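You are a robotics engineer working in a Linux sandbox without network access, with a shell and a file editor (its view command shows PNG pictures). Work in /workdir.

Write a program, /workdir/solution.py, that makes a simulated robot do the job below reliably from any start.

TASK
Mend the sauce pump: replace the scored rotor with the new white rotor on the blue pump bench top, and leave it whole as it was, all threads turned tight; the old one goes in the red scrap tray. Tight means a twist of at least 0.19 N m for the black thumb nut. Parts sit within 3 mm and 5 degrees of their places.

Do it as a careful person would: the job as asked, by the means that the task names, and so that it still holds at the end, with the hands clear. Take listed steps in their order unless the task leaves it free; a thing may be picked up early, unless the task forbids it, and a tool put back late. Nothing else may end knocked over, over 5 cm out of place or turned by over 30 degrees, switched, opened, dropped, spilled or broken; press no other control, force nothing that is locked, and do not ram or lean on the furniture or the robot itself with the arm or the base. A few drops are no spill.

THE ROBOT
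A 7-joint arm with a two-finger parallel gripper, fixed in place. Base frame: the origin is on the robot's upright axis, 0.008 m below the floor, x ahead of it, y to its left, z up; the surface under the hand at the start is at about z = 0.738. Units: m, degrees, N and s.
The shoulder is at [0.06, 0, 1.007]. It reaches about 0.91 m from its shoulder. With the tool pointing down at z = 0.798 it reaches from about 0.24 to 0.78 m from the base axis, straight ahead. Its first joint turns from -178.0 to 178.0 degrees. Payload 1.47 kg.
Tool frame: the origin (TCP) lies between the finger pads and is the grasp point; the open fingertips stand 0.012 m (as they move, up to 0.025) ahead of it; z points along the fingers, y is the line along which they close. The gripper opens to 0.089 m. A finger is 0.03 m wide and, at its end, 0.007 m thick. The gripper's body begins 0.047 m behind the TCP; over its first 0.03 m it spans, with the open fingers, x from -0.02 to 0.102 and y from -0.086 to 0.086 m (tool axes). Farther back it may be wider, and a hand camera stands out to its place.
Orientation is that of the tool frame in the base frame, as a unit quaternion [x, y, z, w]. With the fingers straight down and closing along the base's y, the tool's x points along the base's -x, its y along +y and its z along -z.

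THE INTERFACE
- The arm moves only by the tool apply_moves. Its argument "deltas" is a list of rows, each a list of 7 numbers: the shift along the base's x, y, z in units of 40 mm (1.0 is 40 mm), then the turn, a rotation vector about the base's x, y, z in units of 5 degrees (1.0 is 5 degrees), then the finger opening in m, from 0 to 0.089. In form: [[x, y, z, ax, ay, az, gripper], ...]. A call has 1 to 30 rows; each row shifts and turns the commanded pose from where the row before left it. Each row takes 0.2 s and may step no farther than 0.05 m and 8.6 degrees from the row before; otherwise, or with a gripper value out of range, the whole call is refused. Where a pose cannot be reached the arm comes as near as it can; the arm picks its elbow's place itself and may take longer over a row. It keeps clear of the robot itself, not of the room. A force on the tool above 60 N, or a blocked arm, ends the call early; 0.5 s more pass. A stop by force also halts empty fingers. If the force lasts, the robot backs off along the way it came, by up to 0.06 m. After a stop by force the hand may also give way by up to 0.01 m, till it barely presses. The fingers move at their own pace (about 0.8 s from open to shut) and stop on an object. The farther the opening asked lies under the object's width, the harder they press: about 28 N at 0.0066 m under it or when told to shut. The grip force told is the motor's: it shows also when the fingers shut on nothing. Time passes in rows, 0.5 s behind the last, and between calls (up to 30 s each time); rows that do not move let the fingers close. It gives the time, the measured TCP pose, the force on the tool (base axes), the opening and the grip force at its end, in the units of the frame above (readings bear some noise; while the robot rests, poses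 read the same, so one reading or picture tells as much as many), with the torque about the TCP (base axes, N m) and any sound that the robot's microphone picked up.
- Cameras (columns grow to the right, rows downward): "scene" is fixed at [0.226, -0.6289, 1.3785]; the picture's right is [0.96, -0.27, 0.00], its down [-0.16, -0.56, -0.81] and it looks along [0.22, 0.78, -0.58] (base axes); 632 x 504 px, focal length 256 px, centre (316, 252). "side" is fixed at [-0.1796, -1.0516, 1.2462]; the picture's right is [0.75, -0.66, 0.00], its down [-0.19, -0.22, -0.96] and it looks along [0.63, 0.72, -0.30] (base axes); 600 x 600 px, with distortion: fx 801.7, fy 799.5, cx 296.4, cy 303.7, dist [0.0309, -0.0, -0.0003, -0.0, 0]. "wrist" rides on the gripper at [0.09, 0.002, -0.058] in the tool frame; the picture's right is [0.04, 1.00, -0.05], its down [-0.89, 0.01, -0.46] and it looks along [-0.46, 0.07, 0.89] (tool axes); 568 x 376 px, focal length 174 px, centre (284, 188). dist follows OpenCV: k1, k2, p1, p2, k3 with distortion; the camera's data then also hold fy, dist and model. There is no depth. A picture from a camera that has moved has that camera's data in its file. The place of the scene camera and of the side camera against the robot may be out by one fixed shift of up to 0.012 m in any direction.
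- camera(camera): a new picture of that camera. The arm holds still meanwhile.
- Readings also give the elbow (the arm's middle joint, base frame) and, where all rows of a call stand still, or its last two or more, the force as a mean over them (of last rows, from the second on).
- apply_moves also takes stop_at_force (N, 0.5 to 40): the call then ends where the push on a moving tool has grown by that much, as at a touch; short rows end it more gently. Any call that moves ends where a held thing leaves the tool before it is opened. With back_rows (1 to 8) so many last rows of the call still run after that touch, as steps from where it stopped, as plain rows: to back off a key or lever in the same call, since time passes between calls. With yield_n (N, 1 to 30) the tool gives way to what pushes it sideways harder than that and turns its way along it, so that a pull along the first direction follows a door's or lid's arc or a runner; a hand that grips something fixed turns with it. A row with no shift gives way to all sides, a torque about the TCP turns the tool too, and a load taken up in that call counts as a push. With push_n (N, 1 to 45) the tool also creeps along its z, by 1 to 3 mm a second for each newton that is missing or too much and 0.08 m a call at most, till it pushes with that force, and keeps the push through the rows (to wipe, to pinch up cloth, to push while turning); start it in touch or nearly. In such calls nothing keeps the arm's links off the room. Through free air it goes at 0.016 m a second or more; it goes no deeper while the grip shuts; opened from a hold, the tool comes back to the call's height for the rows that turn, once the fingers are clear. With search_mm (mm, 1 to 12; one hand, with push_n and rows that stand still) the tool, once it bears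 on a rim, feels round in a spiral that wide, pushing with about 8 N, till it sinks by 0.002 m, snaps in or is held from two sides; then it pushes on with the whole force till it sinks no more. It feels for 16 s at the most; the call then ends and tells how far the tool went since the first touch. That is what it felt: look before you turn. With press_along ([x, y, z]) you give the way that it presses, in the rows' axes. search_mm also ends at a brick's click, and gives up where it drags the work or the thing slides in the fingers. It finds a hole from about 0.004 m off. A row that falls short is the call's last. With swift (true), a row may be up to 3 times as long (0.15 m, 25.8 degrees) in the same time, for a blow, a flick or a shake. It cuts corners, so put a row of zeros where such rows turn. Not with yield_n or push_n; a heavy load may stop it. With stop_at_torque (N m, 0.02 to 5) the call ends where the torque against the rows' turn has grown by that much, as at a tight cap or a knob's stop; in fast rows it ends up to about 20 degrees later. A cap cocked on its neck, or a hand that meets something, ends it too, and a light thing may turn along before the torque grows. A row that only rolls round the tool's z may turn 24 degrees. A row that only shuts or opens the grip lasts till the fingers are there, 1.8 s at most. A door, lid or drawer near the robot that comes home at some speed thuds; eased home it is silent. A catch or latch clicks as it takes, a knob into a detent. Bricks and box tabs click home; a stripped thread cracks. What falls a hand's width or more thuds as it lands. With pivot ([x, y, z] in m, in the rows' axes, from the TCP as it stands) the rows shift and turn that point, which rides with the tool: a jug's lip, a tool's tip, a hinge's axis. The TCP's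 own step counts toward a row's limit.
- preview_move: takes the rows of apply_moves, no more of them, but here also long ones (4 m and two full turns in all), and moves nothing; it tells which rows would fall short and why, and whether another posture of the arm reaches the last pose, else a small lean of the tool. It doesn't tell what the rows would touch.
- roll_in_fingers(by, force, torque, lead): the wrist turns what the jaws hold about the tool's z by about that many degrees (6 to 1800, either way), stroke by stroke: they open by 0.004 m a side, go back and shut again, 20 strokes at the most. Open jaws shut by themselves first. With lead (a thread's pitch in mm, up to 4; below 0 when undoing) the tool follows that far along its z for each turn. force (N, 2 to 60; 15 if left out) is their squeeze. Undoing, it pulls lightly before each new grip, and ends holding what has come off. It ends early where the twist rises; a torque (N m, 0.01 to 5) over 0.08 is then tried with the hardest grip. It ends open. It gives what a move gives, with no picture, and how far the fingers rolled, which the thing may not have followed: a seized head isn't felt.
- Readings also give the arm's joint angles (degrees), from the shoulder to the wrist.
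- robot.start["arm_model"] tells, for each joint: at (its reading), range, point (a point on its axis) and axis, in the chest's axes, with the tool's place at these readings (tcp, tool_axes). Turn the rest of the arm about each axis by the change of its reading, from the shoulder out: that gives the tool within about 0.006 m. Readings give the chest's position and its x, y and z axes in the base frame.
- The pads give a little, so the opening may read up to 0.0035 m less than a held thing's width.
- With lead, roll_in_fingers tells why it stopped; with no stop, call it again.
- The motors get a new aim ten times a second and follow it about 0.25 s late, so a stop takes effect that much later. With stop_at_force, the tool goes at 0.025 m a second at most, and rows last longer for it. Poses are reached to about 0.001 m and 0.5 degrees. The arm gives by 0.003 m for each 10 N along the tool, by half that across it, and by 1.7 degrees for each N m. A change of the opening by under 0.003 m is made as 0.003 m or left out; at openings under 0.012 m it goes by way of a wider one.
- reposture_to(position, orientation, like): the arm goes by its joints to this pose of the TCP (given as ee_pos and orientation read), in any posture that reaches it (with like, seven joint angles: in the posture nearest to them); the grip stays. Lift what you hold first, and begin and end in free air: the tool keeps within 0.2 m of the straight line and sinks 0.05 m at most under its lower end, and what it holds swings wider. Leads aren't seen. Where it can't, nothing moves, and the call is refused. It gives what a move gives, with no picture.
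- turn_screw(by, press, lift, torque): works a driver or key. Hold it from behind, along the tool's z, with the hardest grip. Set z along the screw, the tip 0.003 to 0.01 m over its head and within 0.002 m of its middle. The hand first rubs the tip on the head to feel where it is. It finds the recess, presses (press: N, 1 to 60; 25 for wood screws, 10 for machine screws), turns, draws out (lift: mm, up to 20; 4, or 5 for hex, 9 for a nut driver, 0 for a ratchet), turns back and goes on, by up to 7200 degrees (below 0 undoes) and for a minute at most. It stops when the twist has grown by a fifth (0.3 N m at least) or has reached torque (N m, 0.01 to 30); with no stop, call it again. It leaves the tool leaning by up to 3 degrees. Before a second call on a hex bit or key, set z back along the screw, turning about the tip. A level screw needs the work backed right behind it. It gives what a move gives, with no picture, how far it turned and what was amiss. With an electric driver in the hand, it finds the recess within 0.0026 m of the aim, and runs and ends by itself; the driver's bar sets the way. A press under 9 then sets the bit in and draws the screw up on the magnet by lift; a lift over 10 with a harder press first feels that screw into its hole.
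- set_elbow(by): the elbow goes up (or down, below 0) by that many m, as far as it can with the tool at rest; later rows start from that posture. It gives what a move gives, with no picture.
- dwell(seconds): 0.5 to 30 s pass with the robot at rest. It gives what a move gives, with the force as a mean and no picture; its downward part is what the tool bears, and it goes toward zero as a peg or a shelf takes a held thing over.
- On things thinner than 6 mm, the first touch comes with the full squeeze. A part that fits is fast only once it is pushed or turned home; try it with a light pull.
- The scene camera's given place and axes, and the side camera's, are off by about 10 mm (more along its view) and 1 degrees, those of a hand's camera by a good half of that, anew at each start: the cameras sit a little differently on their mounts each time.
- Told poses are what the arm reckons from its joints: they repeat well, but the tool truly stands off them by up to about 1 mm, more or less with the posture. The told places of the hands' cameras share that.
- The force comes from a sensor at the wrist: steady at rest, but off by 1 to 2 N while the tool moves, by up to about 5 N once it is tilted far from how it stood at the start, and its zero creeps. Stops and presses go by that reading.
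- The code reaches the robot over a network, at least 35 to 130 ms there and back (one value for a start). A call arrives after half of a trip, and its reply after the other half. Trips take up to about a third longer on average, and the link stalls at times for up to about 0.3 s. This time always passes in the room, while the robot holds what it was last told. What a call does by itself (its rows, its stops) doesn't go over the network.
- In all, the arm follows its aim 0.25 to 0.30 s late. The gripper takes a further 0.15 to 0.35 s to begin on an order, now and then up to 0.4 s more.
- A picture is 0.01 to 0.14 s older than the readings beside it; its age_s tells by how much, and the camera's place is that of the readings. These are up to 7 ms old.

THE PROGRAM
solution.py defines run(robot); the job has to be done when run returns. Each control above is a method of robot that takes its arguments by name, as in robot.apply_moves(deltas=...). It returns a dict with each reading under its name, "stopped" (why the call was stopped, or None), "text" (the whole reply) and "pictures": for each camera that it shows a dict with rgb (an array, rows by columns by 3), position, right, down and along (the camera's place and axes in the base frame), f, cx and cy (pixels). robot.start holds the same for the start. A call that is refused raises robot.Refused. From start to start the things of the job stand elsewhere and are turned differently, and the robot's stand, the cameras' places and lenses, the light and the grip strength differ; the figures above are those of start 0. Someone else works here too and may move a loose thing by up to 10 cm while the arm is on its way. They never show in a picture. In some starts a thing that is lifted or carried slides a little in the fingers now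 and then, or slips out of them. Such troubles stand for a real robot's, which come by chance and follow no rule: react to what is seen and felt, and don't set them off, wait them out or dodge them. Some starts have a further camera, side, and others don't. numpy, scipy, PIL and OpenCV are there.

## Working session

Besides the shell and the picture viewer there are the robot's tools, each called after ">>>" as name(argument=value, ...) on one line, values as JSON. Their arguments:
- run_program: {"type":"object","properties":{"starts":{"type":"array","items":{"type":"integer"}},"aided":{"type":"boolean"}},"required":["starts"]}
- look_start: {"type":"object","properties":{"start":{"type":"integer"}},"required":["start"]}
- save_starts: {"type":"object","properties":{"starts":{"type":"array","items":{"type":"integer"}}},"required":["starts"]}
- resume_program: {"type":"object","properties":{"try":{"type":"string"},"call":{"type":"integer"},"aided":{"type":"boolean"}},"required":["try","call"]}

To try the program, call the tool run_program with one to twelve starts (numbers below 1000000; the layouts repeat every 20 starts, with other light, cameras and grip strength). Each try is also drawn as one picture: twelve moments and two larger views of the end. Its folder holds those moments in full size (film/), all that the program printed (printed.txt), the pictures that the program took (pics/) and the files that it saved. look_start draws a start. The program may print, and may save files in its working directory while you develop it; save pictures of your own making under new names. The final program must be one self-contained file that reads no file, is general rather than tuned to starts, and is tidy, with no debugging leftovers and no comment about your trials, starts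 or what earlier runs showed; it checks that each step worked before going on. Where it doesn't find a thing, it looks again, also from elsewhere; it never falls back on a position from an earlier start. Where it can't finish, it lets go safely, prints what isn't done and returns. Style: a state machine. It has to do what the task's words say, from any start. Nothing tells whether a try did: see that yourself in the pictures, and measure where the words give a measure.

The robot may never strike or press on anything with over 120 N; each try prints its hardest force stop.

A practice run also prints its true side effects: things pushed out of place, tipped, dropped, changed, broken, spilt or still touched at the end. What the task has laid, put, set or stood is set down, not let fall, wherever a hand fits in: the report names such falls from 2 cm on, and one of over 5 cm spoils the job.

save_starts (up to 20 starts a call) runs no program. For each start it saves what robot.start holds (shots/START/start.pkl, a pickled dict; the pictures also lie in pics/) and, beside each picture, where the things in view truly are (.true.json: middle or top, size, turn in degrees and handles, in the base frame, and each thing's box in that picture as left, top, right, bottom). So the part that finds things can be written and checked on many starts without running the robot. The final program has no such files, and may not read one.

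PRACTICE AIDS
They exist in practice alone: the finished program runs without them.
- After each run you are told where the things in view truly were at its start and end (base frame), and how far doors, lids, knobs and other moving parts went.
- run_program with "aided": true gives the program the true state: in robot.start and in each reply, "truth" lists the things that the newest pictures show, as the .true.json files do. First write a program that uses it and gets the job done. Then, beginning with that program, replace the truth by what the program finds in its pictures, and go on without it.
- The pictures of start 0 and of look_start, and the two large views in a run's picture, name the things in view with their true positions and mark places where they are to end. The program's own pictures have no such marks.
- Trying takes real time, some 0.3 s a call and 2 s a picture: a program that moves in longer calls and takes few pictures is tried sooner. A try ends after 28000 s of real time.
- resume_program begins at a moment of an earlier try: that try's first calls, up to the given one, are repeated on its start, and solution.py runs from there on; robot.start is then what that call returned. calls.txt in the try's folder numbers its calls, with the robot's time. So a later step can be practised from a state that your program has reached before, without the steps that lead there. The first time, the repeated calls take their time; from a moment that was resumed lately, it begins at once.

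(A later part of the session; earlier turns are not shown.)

View /workdir/v/a.png

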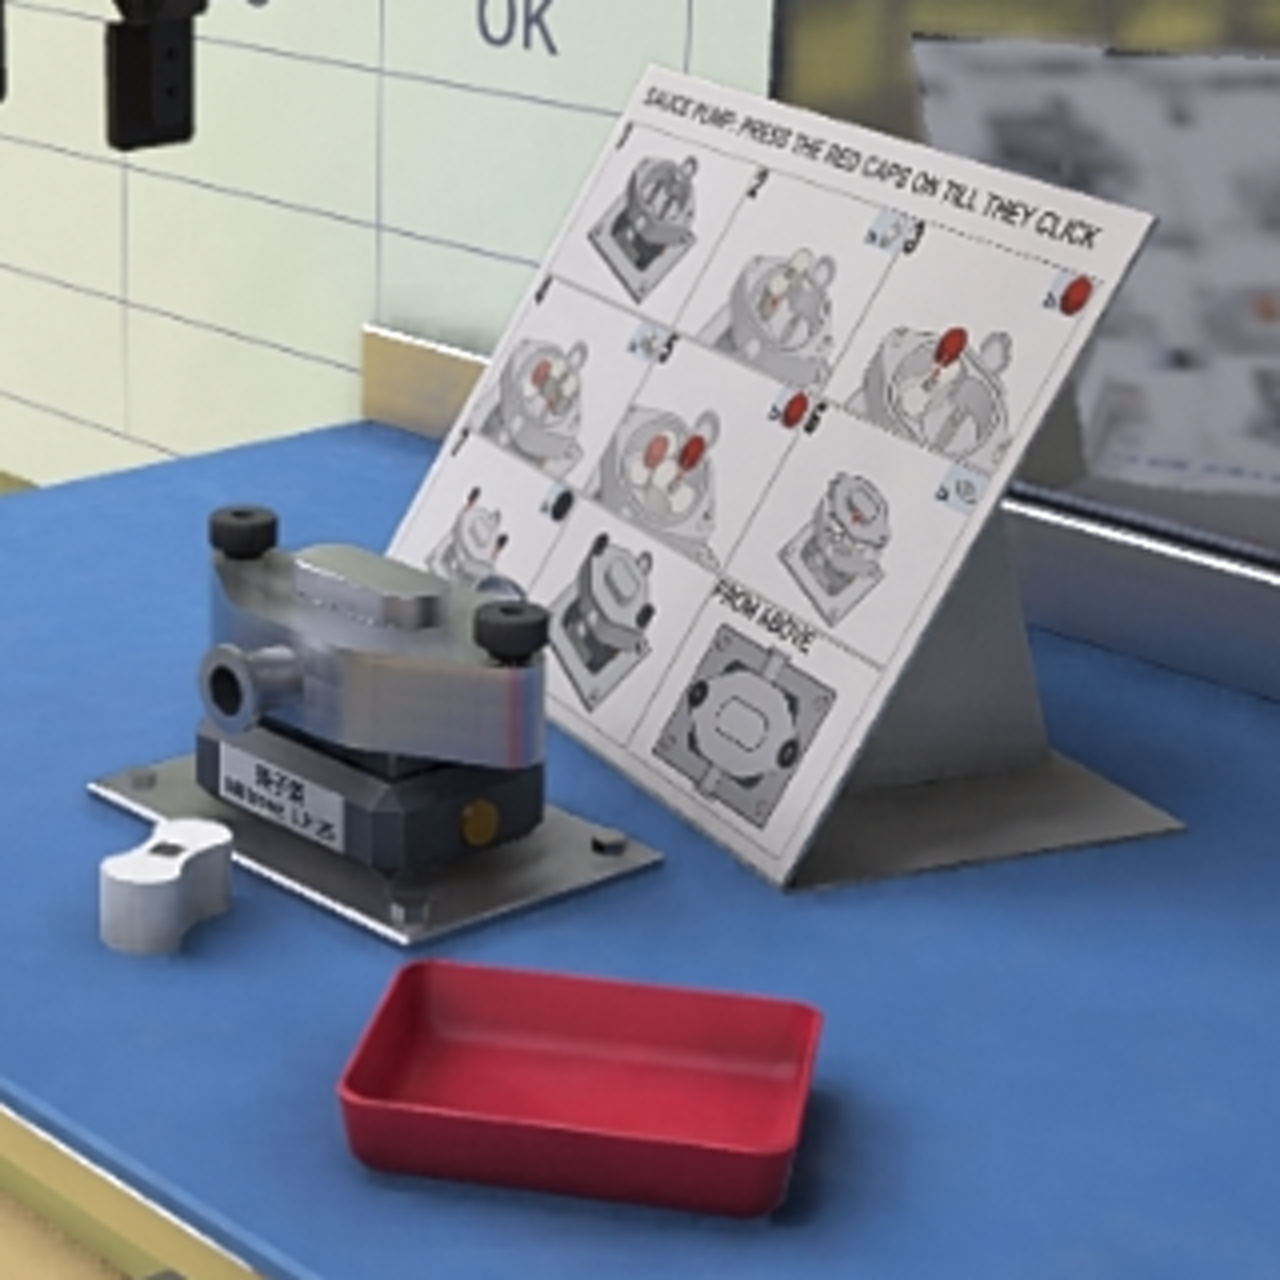

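View /workdir/v/scene0.png

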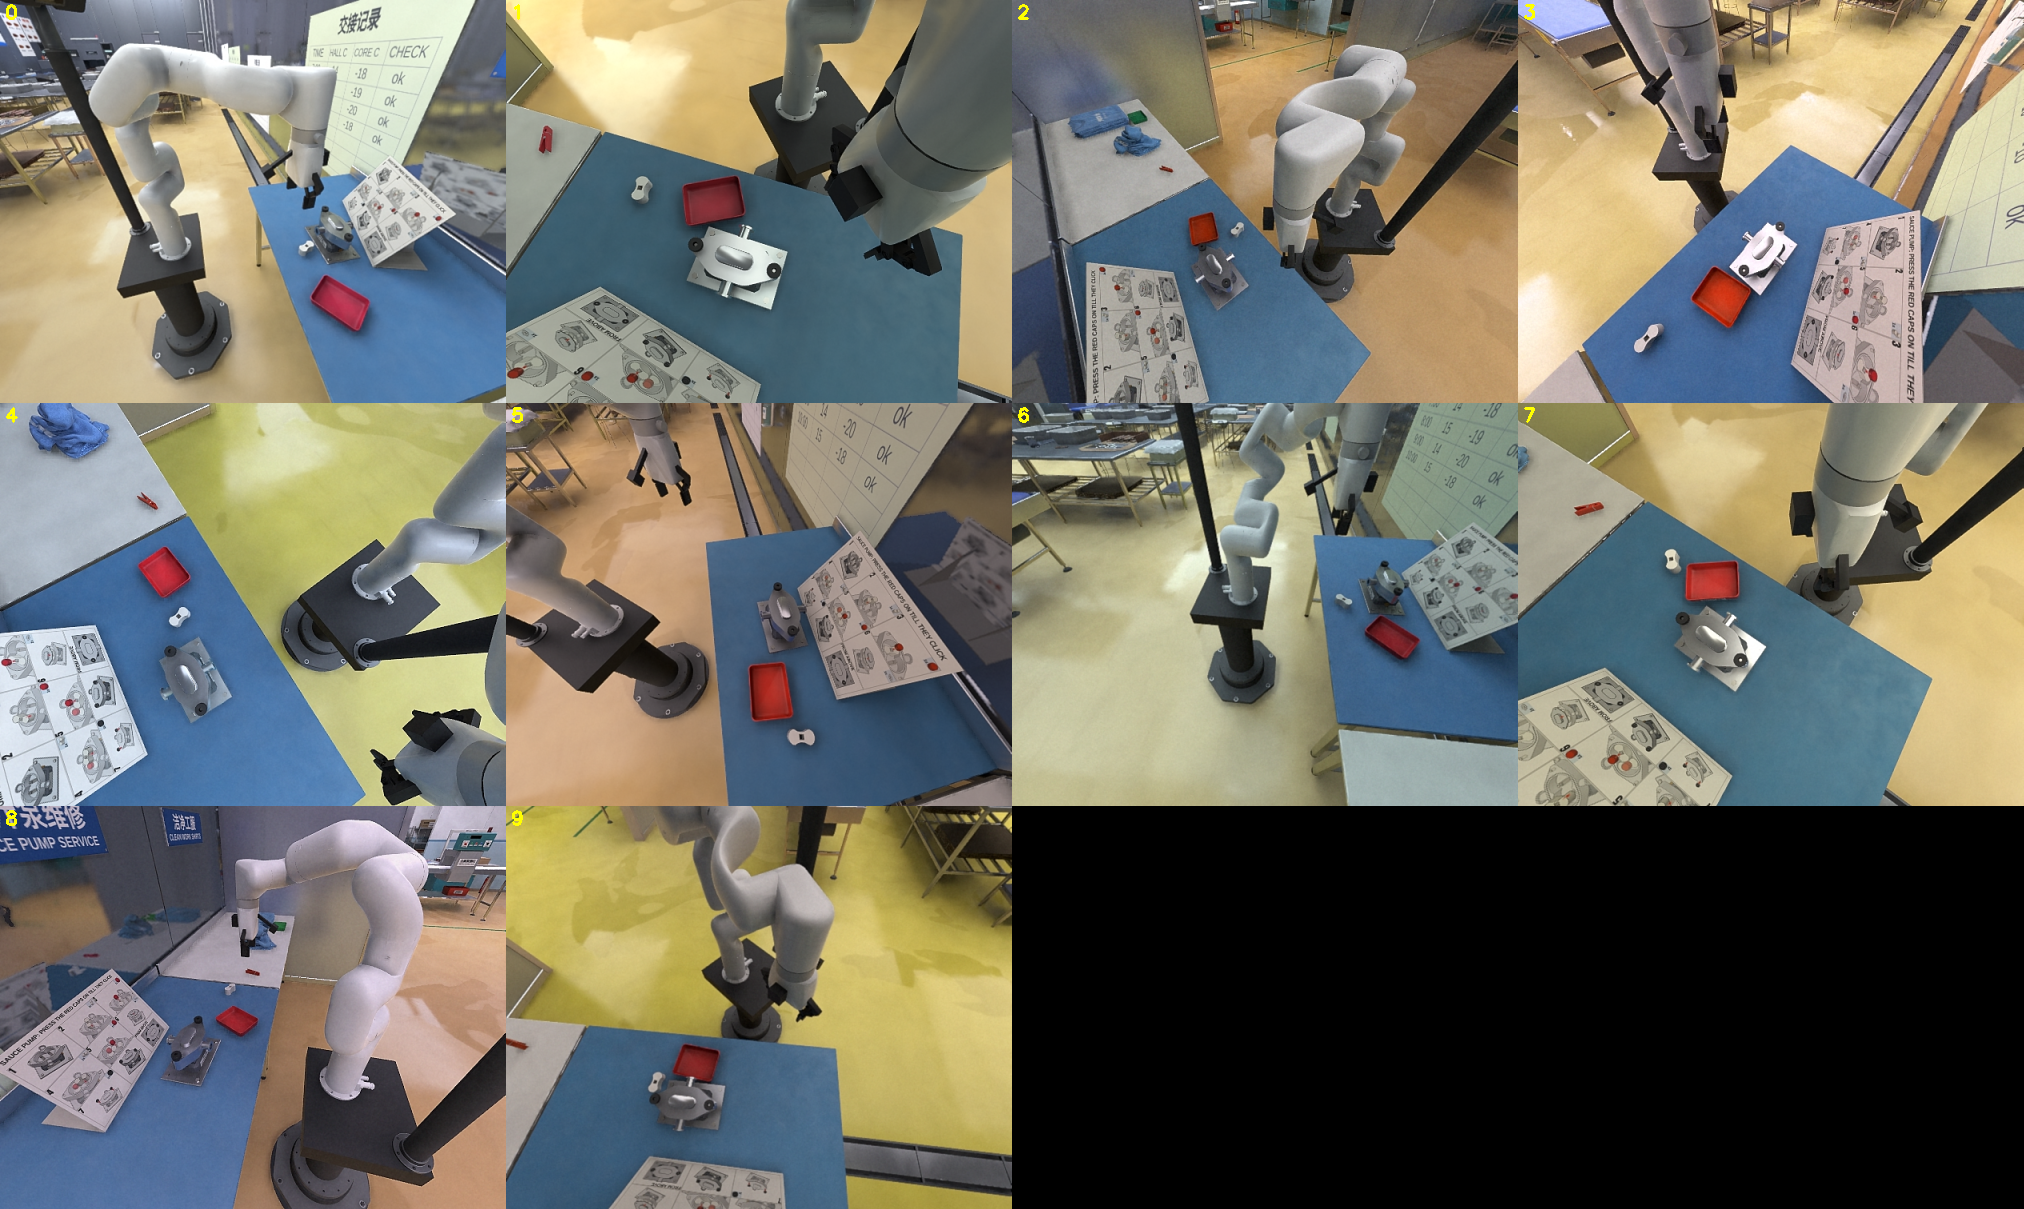

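View /workdir/v/wrist0.png

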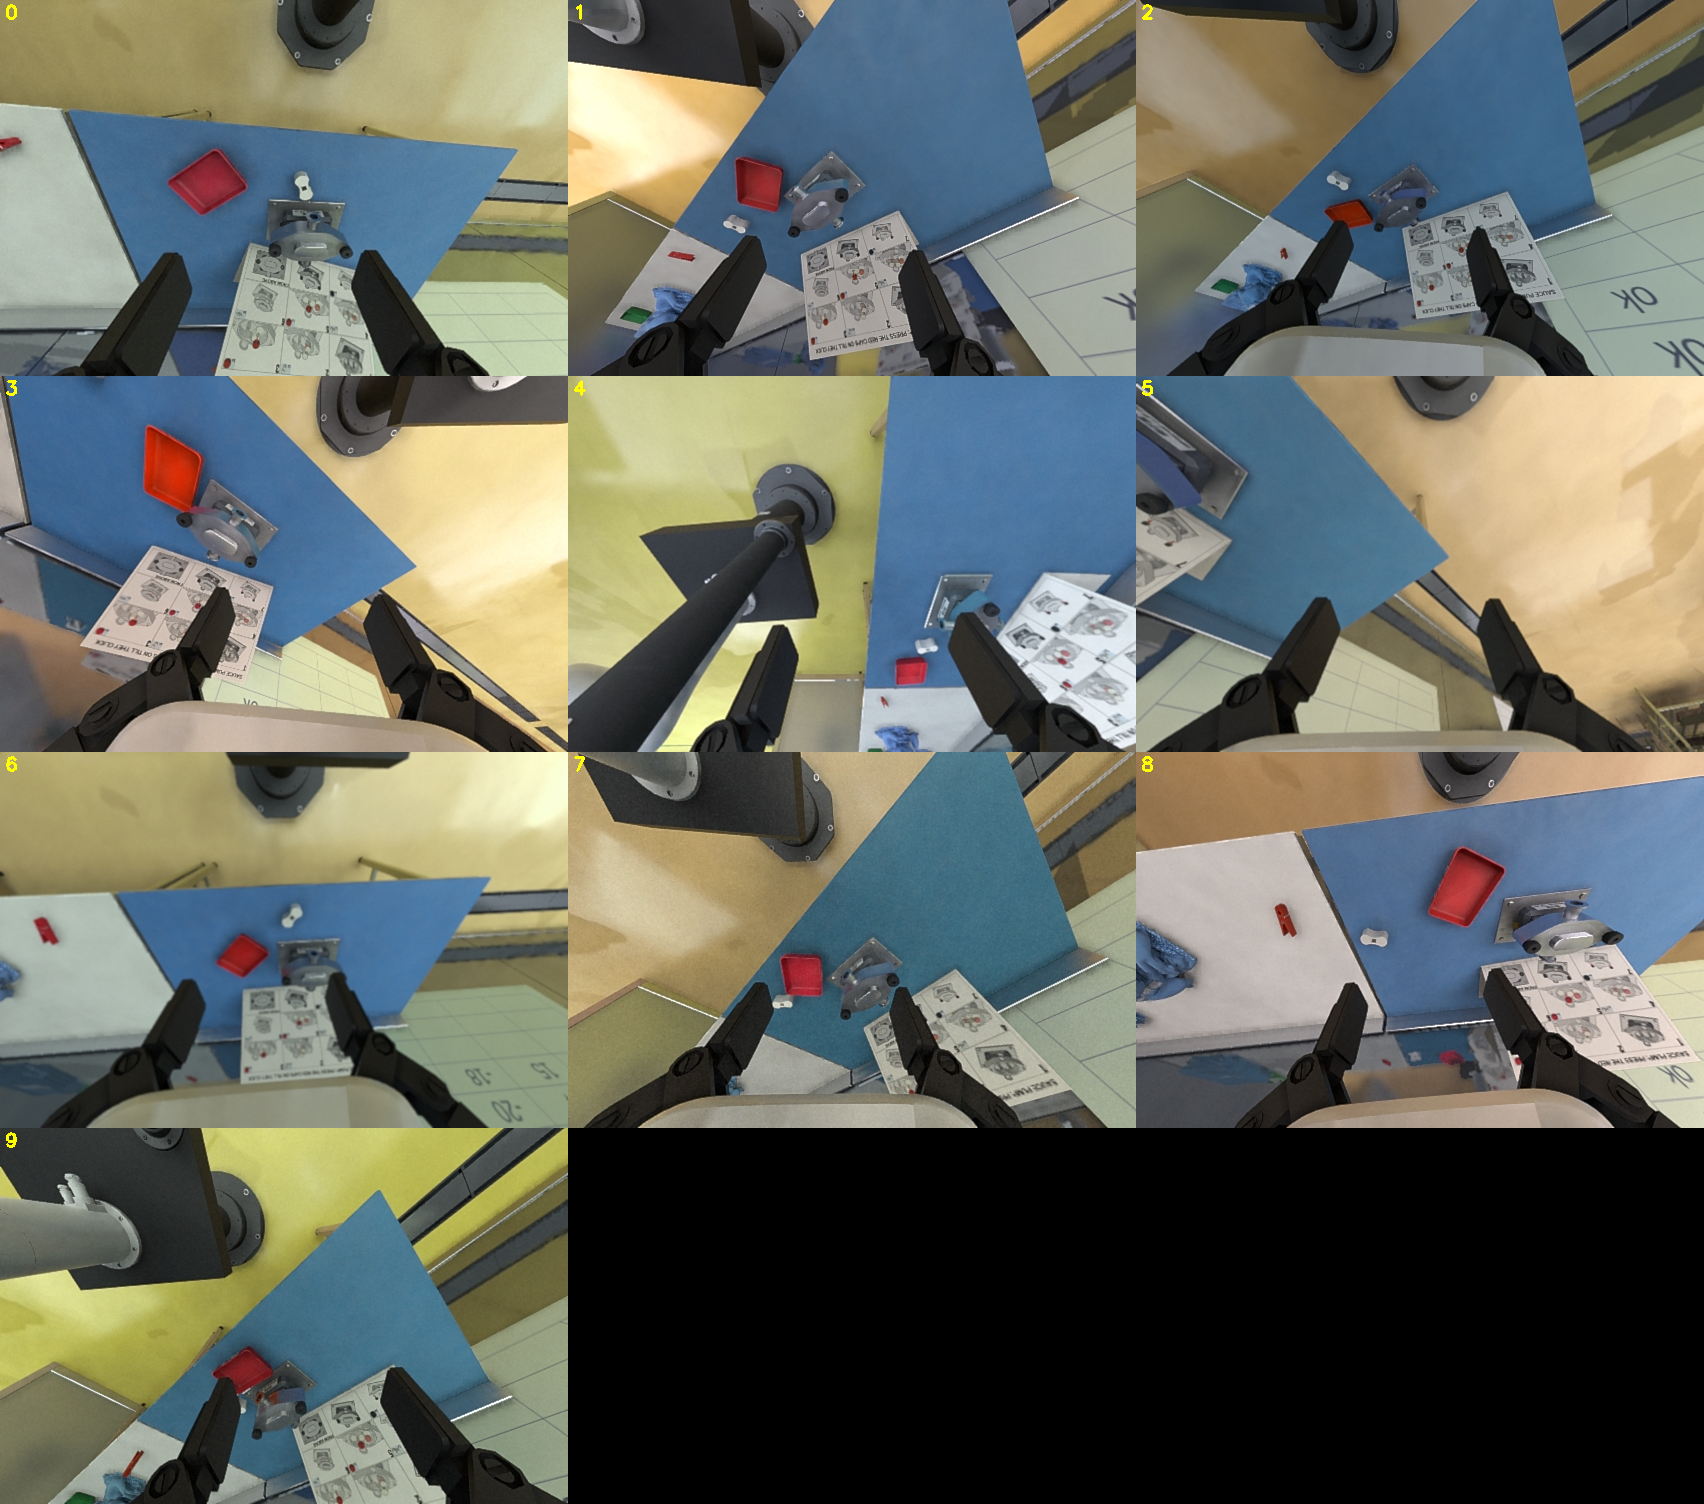

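View /workdir/v/side0.png

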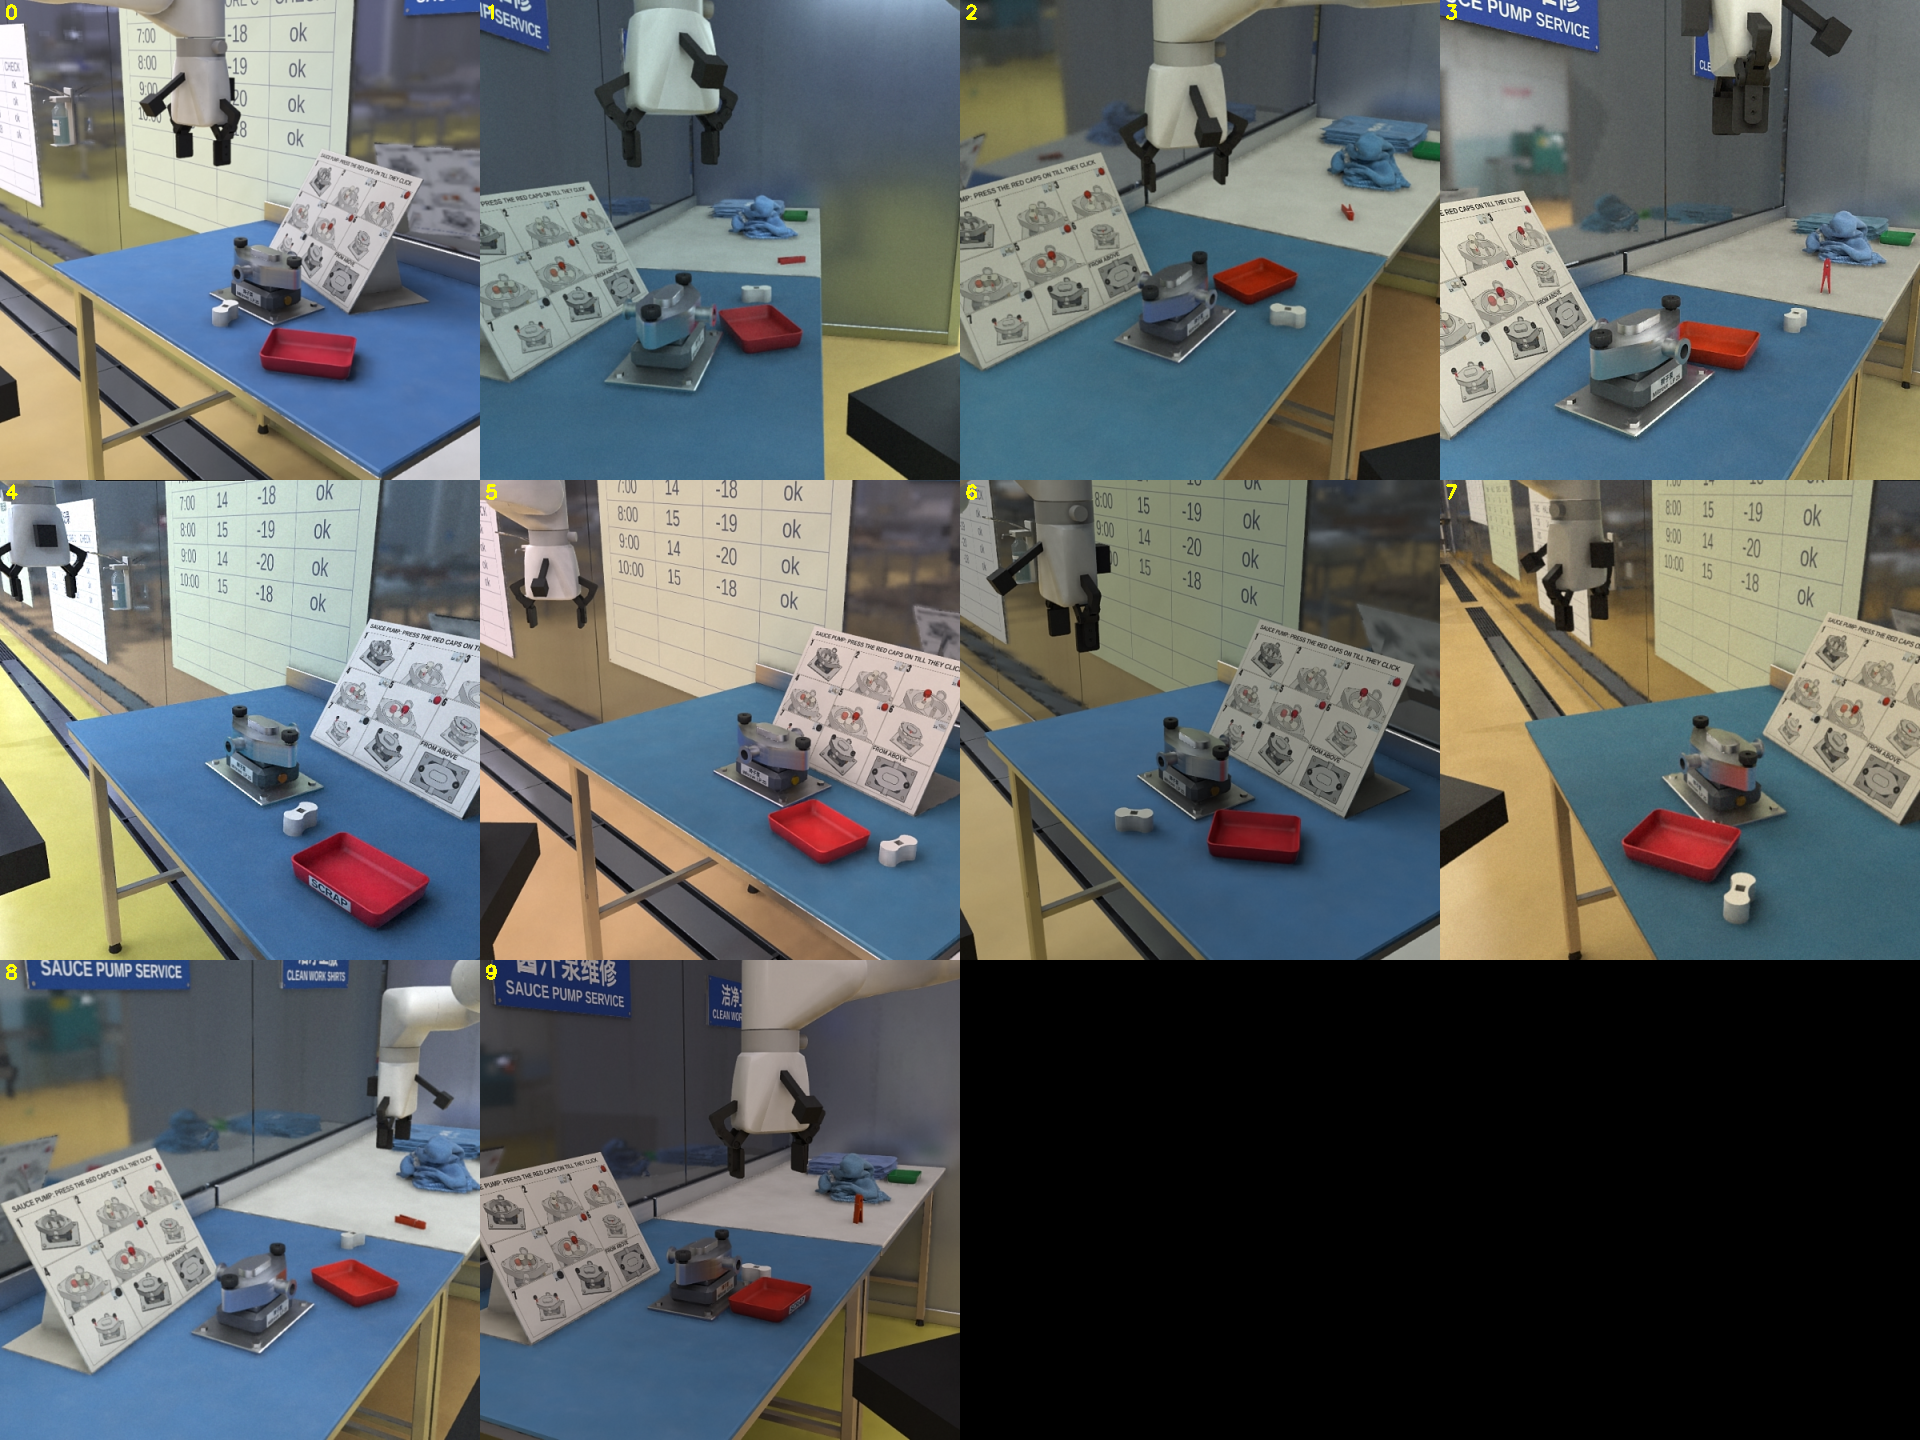

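View /workdir/v/scene10.png

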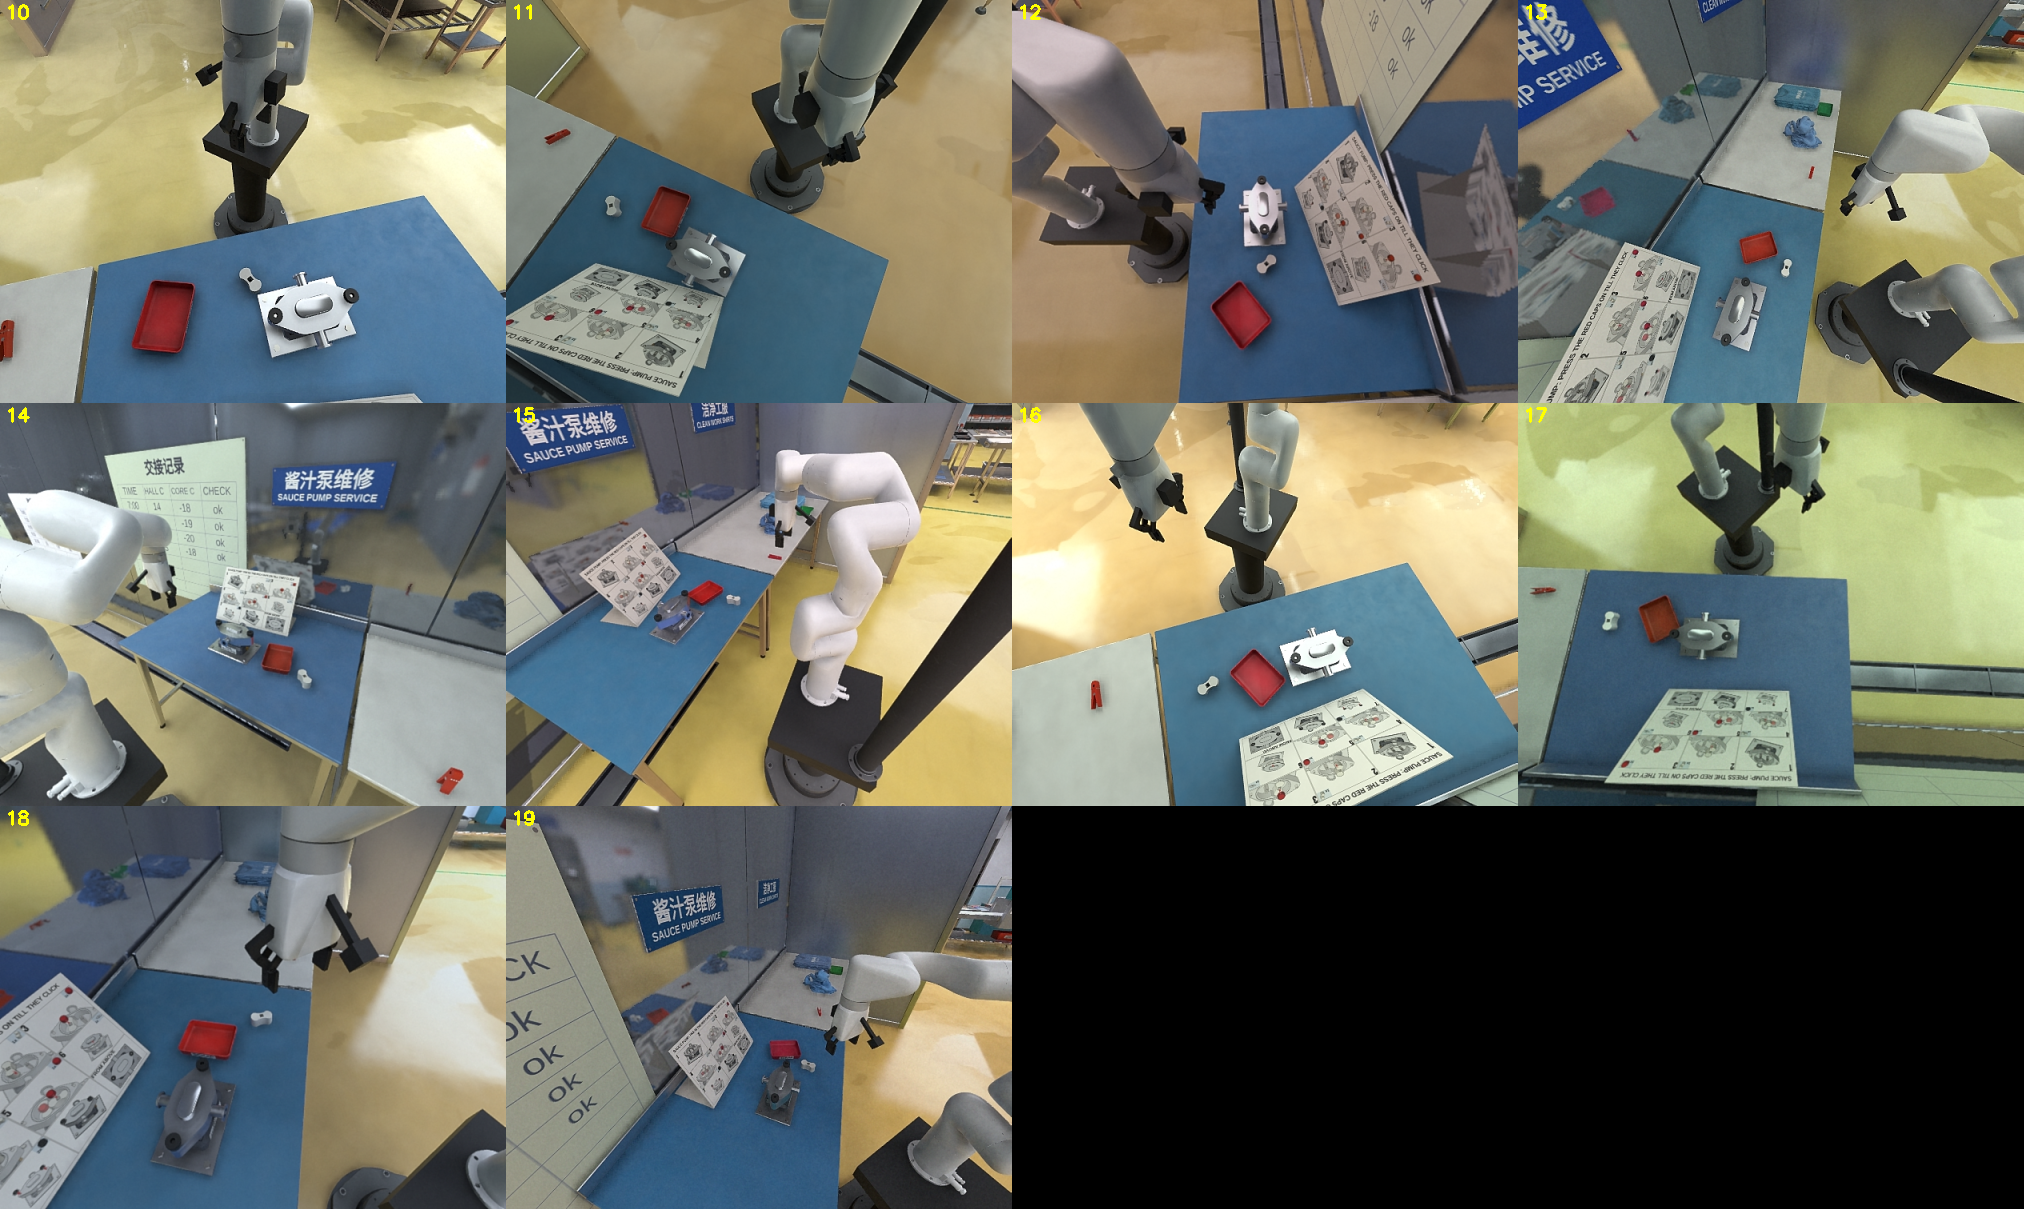

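```bash
cd /workdir; mkdir -p dev; cat > dev/base.py <<'E'
import numpy as np, pickle
from scipy.spatial.transform import Rotation as Rot

def down(yaw):
    c,s=np.cos(np.radians(yaw)),np.sin(np.radians(yaw))
    return np.array([[-c,-s,0],[-s,c,0],[0,0,-1.]]).T
def wrap(a,p=360): return (a+p/2)%p-p/2

class Arm:
    def __init__(s,robot):
        s.r=robot; s.last=robot.start; s.grip=0.089 if s.last['gripper_force']<3 else max(0,s.last['opening']-0.008); s.n=0
        s.truth=robot.start.get('truth')
    @property
    def pos(s): return np.array(s.last['ee_pos'])
    @property
    def R(s): return Rot.from_quat(s.last['orientation']).as_matrix()
    @property
    def yaw(s):
        x=s.R[:,0]; return np.degrees(np.arctan2(-x[1],-x[0]))
    def take(s,rep,tag=''):
        s.last=rep
        t=rep['text'].split('\n')
        t=[l for l in t if not l.startswith(('chest','elbow'))]
        print('>>',tag,' | '.join(t), list(rep.get('pictures',{})))
        return rep
    def rows(s,rows,tag='',**k):
        return s.take(s.r.apply_moves(deltas=[[float(v) for v in r] for r in rows],**k),tag)
    def go(s,p=None,yaw=None,grip=None,step=0.03,turn=None,hold=0,tag='',**k):
        p=s.pos if p is None else np.array(p,float)
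        if grip is not None: s.grip=grip
        if turn is None: turn=0 if yaw is None else wrap(yaw-s.yaw)
        tilt=Rot.from_matrix(down(s.yaw)@s.R.T).as_rotvec(degrees=True)
        d=p-s.pos
        n=int(max(1,np.ceil(np.linalg.norm(d)/step),np.ceil(abs(turn)/8)))
        rows=[[*(d/n/0.04),0,0,turn/n/5,s.grip] for i in range(n)]
        rows[0][3]+=tilt[0]/5; rows[0][4]+=tilt[1]/5
        rows+=[[0]*6+[s.grip]]*hold
        for i in range(0,len(rows),30):
            rep=s.rows(rows[i:i+30],tag=f'go {np.round(p,4)} {tag}',**k)
            if rep['stopped']: break
        return rep
    def cam(s,name='wrist',tag=''):
        rep=s.r.camera(camera=name)
        s.n+=1
        d=dict(rep['pictures'][name]); d['truth']=rep.get('truth'); d['ee_pos']=s.last['ee_pos']; d['orientation']=s.last['orientation']; d['opening']=s.last['opening']
        pickle.dump(d,open(f'p_{tag or s.n}.pkl','wb'))
        print('cam',name,tag,[k for k in rep],[{a:b for a,b in t.items() if a!='box'} for t in rep.get('truth') or []] if isinstance(rep.get('truth'),list) else rep.get('truth'))
        return rep
E
cat > dev/e1.py <<'E'
def run(robot):
    a=Arm(robot)
    print(robot.start['truth'])
    print([m for m in dir(robot) if not m.startswith('_')])
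    c=np.array([0.691,-0.149,0.845]); n1=np.array([0.696,-0.065,0.849]); n2=np.array([0.687,-0.233,0.849])
    a.go([c[0],c[1],1.0],turn=87)
    a.cam(tag='a')
    a.go([c[0],c[1],0.9])
    a.cam(tag='b')
    a.go([c[0],c[1],1.0])
    a.go(turn=90)
    a.cam(tag='c')
    a.go([c[0]-0.05,c[1],0.93])
    a.cam(tag='d')
    a.go([n2[0],n2[1],0.93],turn=-90,grip=0.05)
    a.go([n2[0],n2[1],0.88])
    a.cam(tag='e')
    a.go([n2[0],n2[1],0.862],step=0.01)
    a.cam(tag='f')
    a.cam('side',tag='g')
    a.go(grip=0.0,hold=3)
    a.cam('side',tag='h')
    a.cam(tag='i')
    for i in range(3):
        a.take(robot.roll_in_fingers(by=-720,force=30,lead=-1.25),'roll')
        a.cam('side',tag=f'j{i}')
        if a.last['gripper_force']>5: break
E
cat dev/base.py dev/e1.py > solution.py
```

```text
(no output)
```

>>> run_program(starts=[0], aided=true)

```text
start 0: the program ran to its end; ended at 182 s after 24 calls; force stops 0; side effects: pump nut right is still touched; picture: runs/002_start0/film.png
truly, at the start (base frame, m): white rotor middle [0.569, -0.164, 0.753], turned 20.0 degrees; pump cover middle [0.691, -0.149, 0.845], turned -93.0 degrees; black thumb nut middle [0.696, -0.065, 0.849], turned 20.0 degrees; black thumb nut middle [0.687, -0.233, 0.849], turned 127.0 degrees; scrap tray top [0.564, -0.389, 0.742], turned 124.0 degrees; red scrap tray middle [0.564, -0.389, 0.753], turned 124.0 degrees
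truly, at the end (base frame, m): white rotor middle [0.569, -0.164, 0.753], turned 20.0 degrees; pump cover middle [0.69, -0.148, 0.845], turned -93.0 degrees; black thumb nut middle [0.696, -0.065, 0.849], turned 20.0 degrees; black thumb nut middle [0.686, -0.233, 0.861], turned 15.0 degrees; scrap tray top [0.564, -0.389, 0.742], turned 124.0 degrees; red scrap tray middle [0.564, -0.389, 0.753], turned 124.0 degrees; leaflet middle [0.932, -0.144, 0.871], turned -111.0 degrees
 joint angles: [-29.3, 46.9, 14.8, 65.7, -11.8, 69.1, -103.2] | fingers rolled: -720.0 | strokes: 5 []
cam side j1 ['stopped', 'text', 'taken', 'truth', 'pictures'] [{'name': 'white rotor', 'centre': [0.569, -0.164, 0.753], 'size': [0.067, 0.033, 0.03], 'yaw': 20.0, 'tilt': 0, 'foot_top_z': [0.738, 0.768]}, {'name': 'pump cover', 'centre': [0.69, -0.148, 0.845], 'size': [0.196, 0.092, 0.02], 'yaw': -93.0, 'tilt': 0, 'foot_top_z': [0.835, 0.854]}, {'name': 'black thumb nut', 'centre': [0.696, -0.065, 0.849], 'size': [0.03, 0.03, 0.018], 'yaw': 20.0, 'tilt': 0, 'foot_top_z': [0.84, 0.858]}, {'name': 'black thumb nut', 'centre': [0.687, -0.233, 0.854], 'size': [0.03, 0.03, 0.018], 'yaw': 134.0, 'tilt': 0, 'foot_top_z': [0.845, 0.863]}, {'name': 'scrap tray', 'top': [0.564, -0.389, 0.742], 'size': [0.136, 0.101], 'yaw': 124.0}, {'name': 'red scrap tray', 'centre': [0.564, -0.389, 0.753], 'size': [0.15, 0.115, 0.03], 'yaw': 124.0, 'tilt': 0, 'foot_top_z': [0.738, 0.768]}, {'name': 'leaflet', 'centre': [0.932, -0.144, 0.871], 'size': [0.42, 0.193, 0.265], 'yaw': -111.0, 'tilt': 0, 'foot_top_z': [0.738, 1.004]}]
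>> roll clock: 181.9 | ee_pos: [0.6862, -0.2333, 0.8763] | orientation: [0.267, 0.964, -0.003, -0.001] | force: [-0.3, -0.1, 0.1] | torque: [0.01, -0.04, 0.0] | opening: 0.0289 | gripper_force: 27.9 | joint angles: [-34.3, 47.5, 23.6, 65.6, -18.6, 70.5, -160.5] | fingers rolled: -600.0 | strokes: 4 | stopped: it has come off its thread and is still held []
cam side j2 ['stopped', 'text', 'taken', 'truth', 'pictures'] [{'name': 'white rotor', 'centre': [0.569, -0.164, 0.753], 'size': [0.067, 0.033, 0.03], 'yaw': 20.0, 'tilt': 0, 'foot_top_z': [0.738, 0.768]}, {'name': 'pump cover', 'centre': [0.69, -0.148, 0.845], 'size': [0.196, 0.092, 0.02], 'yaw': -93.0, 'tilt': 0, 'foot_top_z': [0.835, 0.854]}, {'name': 'black thumb nut', 'centre': [0.696, -0.065, 0.849], 'size': [0.03, 0.03, 0.018], 'yaw': 20.0, 'tilt': 0, 'foot_top_z': [0.84, 0.858]}, {'name': 'black thumb nut', 'centre': [0.686, -0.233, 0.861], 'size': [0.03, 0.03, 0.018], 'yaw': 15.0, 'tilt': 1, 'foot_top_z': [0.852, 0.87]}, {'name': 'scrap tray', 'top': [0.564, -0.389, 0.742], 'size': [0.136, 0.101], 'yaw': 124.0}, {'name': 'red scrap tray', 'centre': [0.564, -0.389, 0.753], 'size': [0.15, 0.115, 0.03], 'yaw': 124.0, 'tilt': 0, 'foot_top_z': [0.738, 0.768]}, {'name': 'leaflet', 'centre': [0.932, -0.144, 0.871], 'size': [0.42, 0.193, 0.265], 'yaw': -111.0, 'tilt': 0, 'foot_top_z': [0.738, 1.004]}]
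```

```bash
cd /workdir; ls -R runs/002_start0; grep '^>>' runs/002_start0/printed.txt; head -c 1500 runs/002_start0/printed.txt; cat runs/002_start0/calls.txt
```

```text
runs/002_start0:
calls.txt
film
film.png
p_a.pkl
p_b.pkl
p_c.pkl
p_d.pkl
p_e.pkl
p_f.pkl
p_g.pkl
p_h.pkl
p_i.pkl
p_j0.pkl
p_j1.pkl
p_j2.pkl
pics
printed.txt
solution.py

runs/002_start0/film:
00_0s.png
01_6s.png
02_6s.png
03_13s.png
04_13s.png
05_71s.png
06_71s.png
07_135s.png
08_135s.png
09_182s.png
10_182s.png
11_182s.png

runs/002_start0/pics:
000_scene.json
000_scene.png
000_side.json
000_side.png
000_wrist.json
000_wrist.png
002_wrist.json
002_wrist.png
004_wrist.json
004_wrist.png
008_wrist.json
008_wrist.png
010_wrist.json
010_wrist.png
014_wrist.json
014_wrist.png
016_wrist.json
016_wrist.png
017_side.json
017_side.png
019_side.json
019_side.png
020_wrist.json
020_wrist.png
023_side.json
023_side.png
026_side.json
026_side.png
029_side.json
029_side.png
>> go [ 0.691 -0.149  1.   ]  clock: 3.0 | ee_pos: [0.6905, -0.1494, 0.999] | orientation: [-0.688, 0.726, 0.002, -0.001] | force: [0.3, 0.1, -0.3] | torque: [-0.02, 0.05, 0.02] | opening: 0.0888 | gripper_force: 0.1 | joint angles: [-20.3, 39.4, 12.6, 56.6, -7.9, 85.1, 83.2] | joints allow a turn about the tool's z of: [100.0, -270.0] []
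>> go [ 0.691 -0.149  0.9  ]  clock: 4.4 | ee_pos: [0.6911, -0.1488, 0.9016] | orientation: [-0.688, 0.725, -0.003, 0.002] | force: [0.0, 0.1, 0.5] | torque: [-0.02, 0.0, 0.0] | opening: 0.0888 | gripper_force: 0.0 | joint angles: [-22.6, 39.4, 14.0, 73.0, -9.5, 68.3, 84.8] | joints allow a turn about the tool's z of: [100.0, -280.0] []
>> go [ 0.691 -0.149  1.   ]  clock: 6.0 | ee_pos: [0.6913, -0.1495, 0.9994] | orientation: [-0.688, 0.726, 0.002, -0.001] | force: [0.7, -0.4, 0.4] | torque: [0.04, 0.11, 0.0] | opening: 0.0888 | gripper_force: 0.0 | joint angles: [-20.6, 39.6, 13.2, 56.2, -8.3, 85.2, 83.5] | joints allow a turn about the tool's z of: [100.0, -270.0] []
>> go [ 0.6913 -0.1495  0.9994]  clock: 9.1 | ee_pos: [0.6912, -0.1492, 0.999] | orientation: [1.0, -0.026, 0.001, -0.001] | force: [-0.3, 0.0, 0.0] | torque: [-0.02, -0.03, 0.01] | opening: 0.0888 | gripper_force: 0.1 | joint angles: [-28.6, 41.2, 28.4, 56.7, -18.2, 85.8, -2.2] | joints allow a turn about the tool's z of: [190.0, -180.0] []
>> go [ 0.641 -0.149  0.93 ]  clock: 10.4 | ee_pos: [0.6411, -0.1489, 0.9307] | orientation: [1.0, -0.025, 0.002, 0.0] | force: [0.0, 0.2, 0.0] | torque: [-0.03, 0.01, -0.01] | opening: 0.0888 | gripper_force: 0.0 | joint angles: [-37.1, 29.6, 29.3, 86.9, -15.1, 67.3, -2.3] | joints allow a turn about the tool's z of: [190.0, -190.0] []
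>> go [ 0.687 -0.233  0.93 ]  clock: 13.4 | ee_pos: [0.6866, -0.2328, 0.9281] | orientation: [-0.688, 0.726, 0.004, 0.003] | force: [-0.1, 0.2, 0.1] | torque: [-0.03, -0.01, 0.01] | opening: 0.0501 | gripper_force: 0.0 | joint angles: [-26.8, 44.9, 11.4, 58.9, -7.8, 77.1, 76.2] | joints allow a turn about the tool's z of: [110.0, -270.0] []
>> go [ 0.687 -0.233  0.88 ]  clock: 14.4 | ee_pos: [0.6872, -0.2328, 0.8807] | orientation: [-0.688, 0.725, -0.001, -0.002] | force: [0.0, 0.0, 0.2] | torque: [-0.02, 0.01, 0.0] | opening: 0.0501 | gripper_force: 0.1 | joint angles: [-26.6, 45.8, 10.5, 65.2, -8.4, 69.8, 76.7] | joints allow a turn about the tool's z of: [110.0, -270.0] []
>> go [ 0.687 -0.233  0.862]  clock: 15.5 | ee_pos: [0.6867, -0.2329, 0.8625] | orientation: [-0.688, 0.725, 0.0, -0.003] | force: [0.0, 0.2, 0.3] | torque: [-0.04, 0.01, 0.0] | opening: 0.0501 | gripper_force: 0.1 | joint angles: [-26.5, 46.5, 10.2, 67.0, -8.4, 67.3, 76.8] | joints allow a turn about the tool's z of: [110.0, -270.0] []
>> go [ 0.6867 -0.2329  0.8625]  clock: 17.0 | ee_pos: [0.6863, -0.2335, 0.863] | orientation: [-0.688, 0.725, -0.007, 0.01] | force: [-4.1, 1.8, 1.8] | mean force: [-2.94, 1.31, 1.25] | torque: [-0.08, -0.5, 0.05] | opening: 0.0293 | gripper_force: 27.9 | joint angles: [-27.5, 45.0, 10.7, 69.8, -7.6, 64.6, 76.2] | joints allow a turn about the tool's z of: [110.0, -270.0] []
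>> roll clock: 71.1 | ee_pos: [0.6867, -0.2336, 0.867] | orientation: [0.716, 0.698, 0.001, -0.003] | force: [0.0, 0.1, 0.1] | mean force: [0.09, 0.01, 0.04] | torque: [-0.02, 0.01, 0.0] | opening: 0.0449 | gripper_force: 0.0 | joint angles: [-33.6, 48.1, 21.8, 65.7, -16.9, 69.5, -101.0] | fingers rolled: -720.0 | strokes: 5 []
>> roll clock: 134.6 | ee_pos: [0.6864, -0.2338, 0.8697] | orientation: [0.716, 0.698, -0.004, -0.001] | force: [0.1, -0.1, 0.2] | mean force: [0.11, -0.05, 0.24] | torque: [0.01, 0.02, 0.01] | opening: 0.0439 | gripper_force: 0.0 | joint angles: [-29.3, 46.9, 14.8, 65.7, -11.8, 69.1, -103.2] | fingers rolled: -720.0 | strokes: 5 []
>> roll clock: 181.9 | ee_pos: [0.6862, -0.2333, 0.8763] | orientation: [0.267, 0.964, -0.003, -0.001] | force: [-0.3, -0.1, 0.1] | torque: [0.01, -0.04, 0.0] | opening: 0.0289 | gripper_force: 27.9 | joint angles: [-34.3, 47.5, 23.6, 65.6, -18.6, 70.5, -160.5] | fingers rolled: -600.0 | strokes: 4 | stopped: it has come off its thread and is still held []
[{'name': 'white rotor', 'centre': [0.569, -0.164, 0.753], 'size': [0.067, 0.033, 0.03], 'yaw': 20.0, 'tilt': 0, 'foot_top_z': [0.738, 0.768]}, {'name': 'pump cover', 'centre': [0.691, -0.149, 0.845], 'size': [0.196, 0.092, 0.02], 'yaw': -93.0, 'tilt': 0, 'foot_top_z': [0.835, 0.854]}, {'name': 'black thumb nut', 'centre': [0.696, -0.065, 0.849], 'size': [0.03, 0.03, 0.018], 'yaw': 20.0, 'tilt': 0, 'foot_top_z': [0.84, 0.858]}, {'name': 'black thumb nut', 'centre': [0.687, -0.233, 0.849], 'size': [0.03, 0.03, 0.018], 'yaw': 127.0, 'tilt': 0, 'foot_top_z': [0.84, 0.858]}, {'name': 'scrap tray', 'top': [0.564, -0.389, 0.742], 'size': [0.136, 0.101], 'yaw': 124.0}, {'name': 'red scrap tray', 'centre': [0.564, -0.389, 0.753], 'size': [0.15, 0.115, 0.03], 'yaw': 124.0, 'tilt':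 0, 'foot_top_z': [0.738, 0.768]}]
['Refused', 'start']
>> go [ 0.691 -0.149  1.   ]  clock: 3.0 | ee_pos: [0.6905, -0.1494, 0.999] | orientation: [-0.688, 0.726, 0.002, -0.001] | force: [0.3, 0.1, -0.3] | torque: [-0.02, 0.05, 0.02] | opening: 0.0888 | gripper_force: 0.1 | joint angles: [-20.3, 39.4, 12.6, 56.6, -7.9, 85.1, 83.2] | joints allow a turn about the tool's z of: [100.0, -270.0] []
cam wrist a ['stopped', 'text', 'taken', 'truth', 'pictures'] [{'name': 'white rotor', 'centre': [0.569, -0.164, 0.753], 'size': [0.067, 0.033, 0.03], 'yaw': 20.0, 'tilt': 0, 'foot_top_z': [0.738, 0.768]}, {'name': 'pump cover', 'centre': [0.691, -0.149, 0.845], 'size': [0.196, 0.092, 0.02], 'yaw': -93.0, 'tilt': 0, 'fo1 3.0 s apply_moves
2 3.0 s camera
3 4.4 s apply_moves
4 4.5 s camera
5 6.0 s apply_moves
6 9.1 s apply_moves
7 9.2 s camera
8 10.4 s apply_moves
9 10.4 s camera
10 13.4 s apply_moves
11 14.4 s apply_moves
12 14.5 s camera
13 15.5 s apply_moves
14 15.6 s camera
15 15.6 s camera
16 17.0 s apply_moves
17 17.1 s camera
18 17.2 s camera
19 71.1 s roll_in_fingers
20 71.2 s camera
21 134.6 s roll_in_fingers
22 134.6 s camera
23 181.9 s roll_in_fingers
24 182.0 s camera
```

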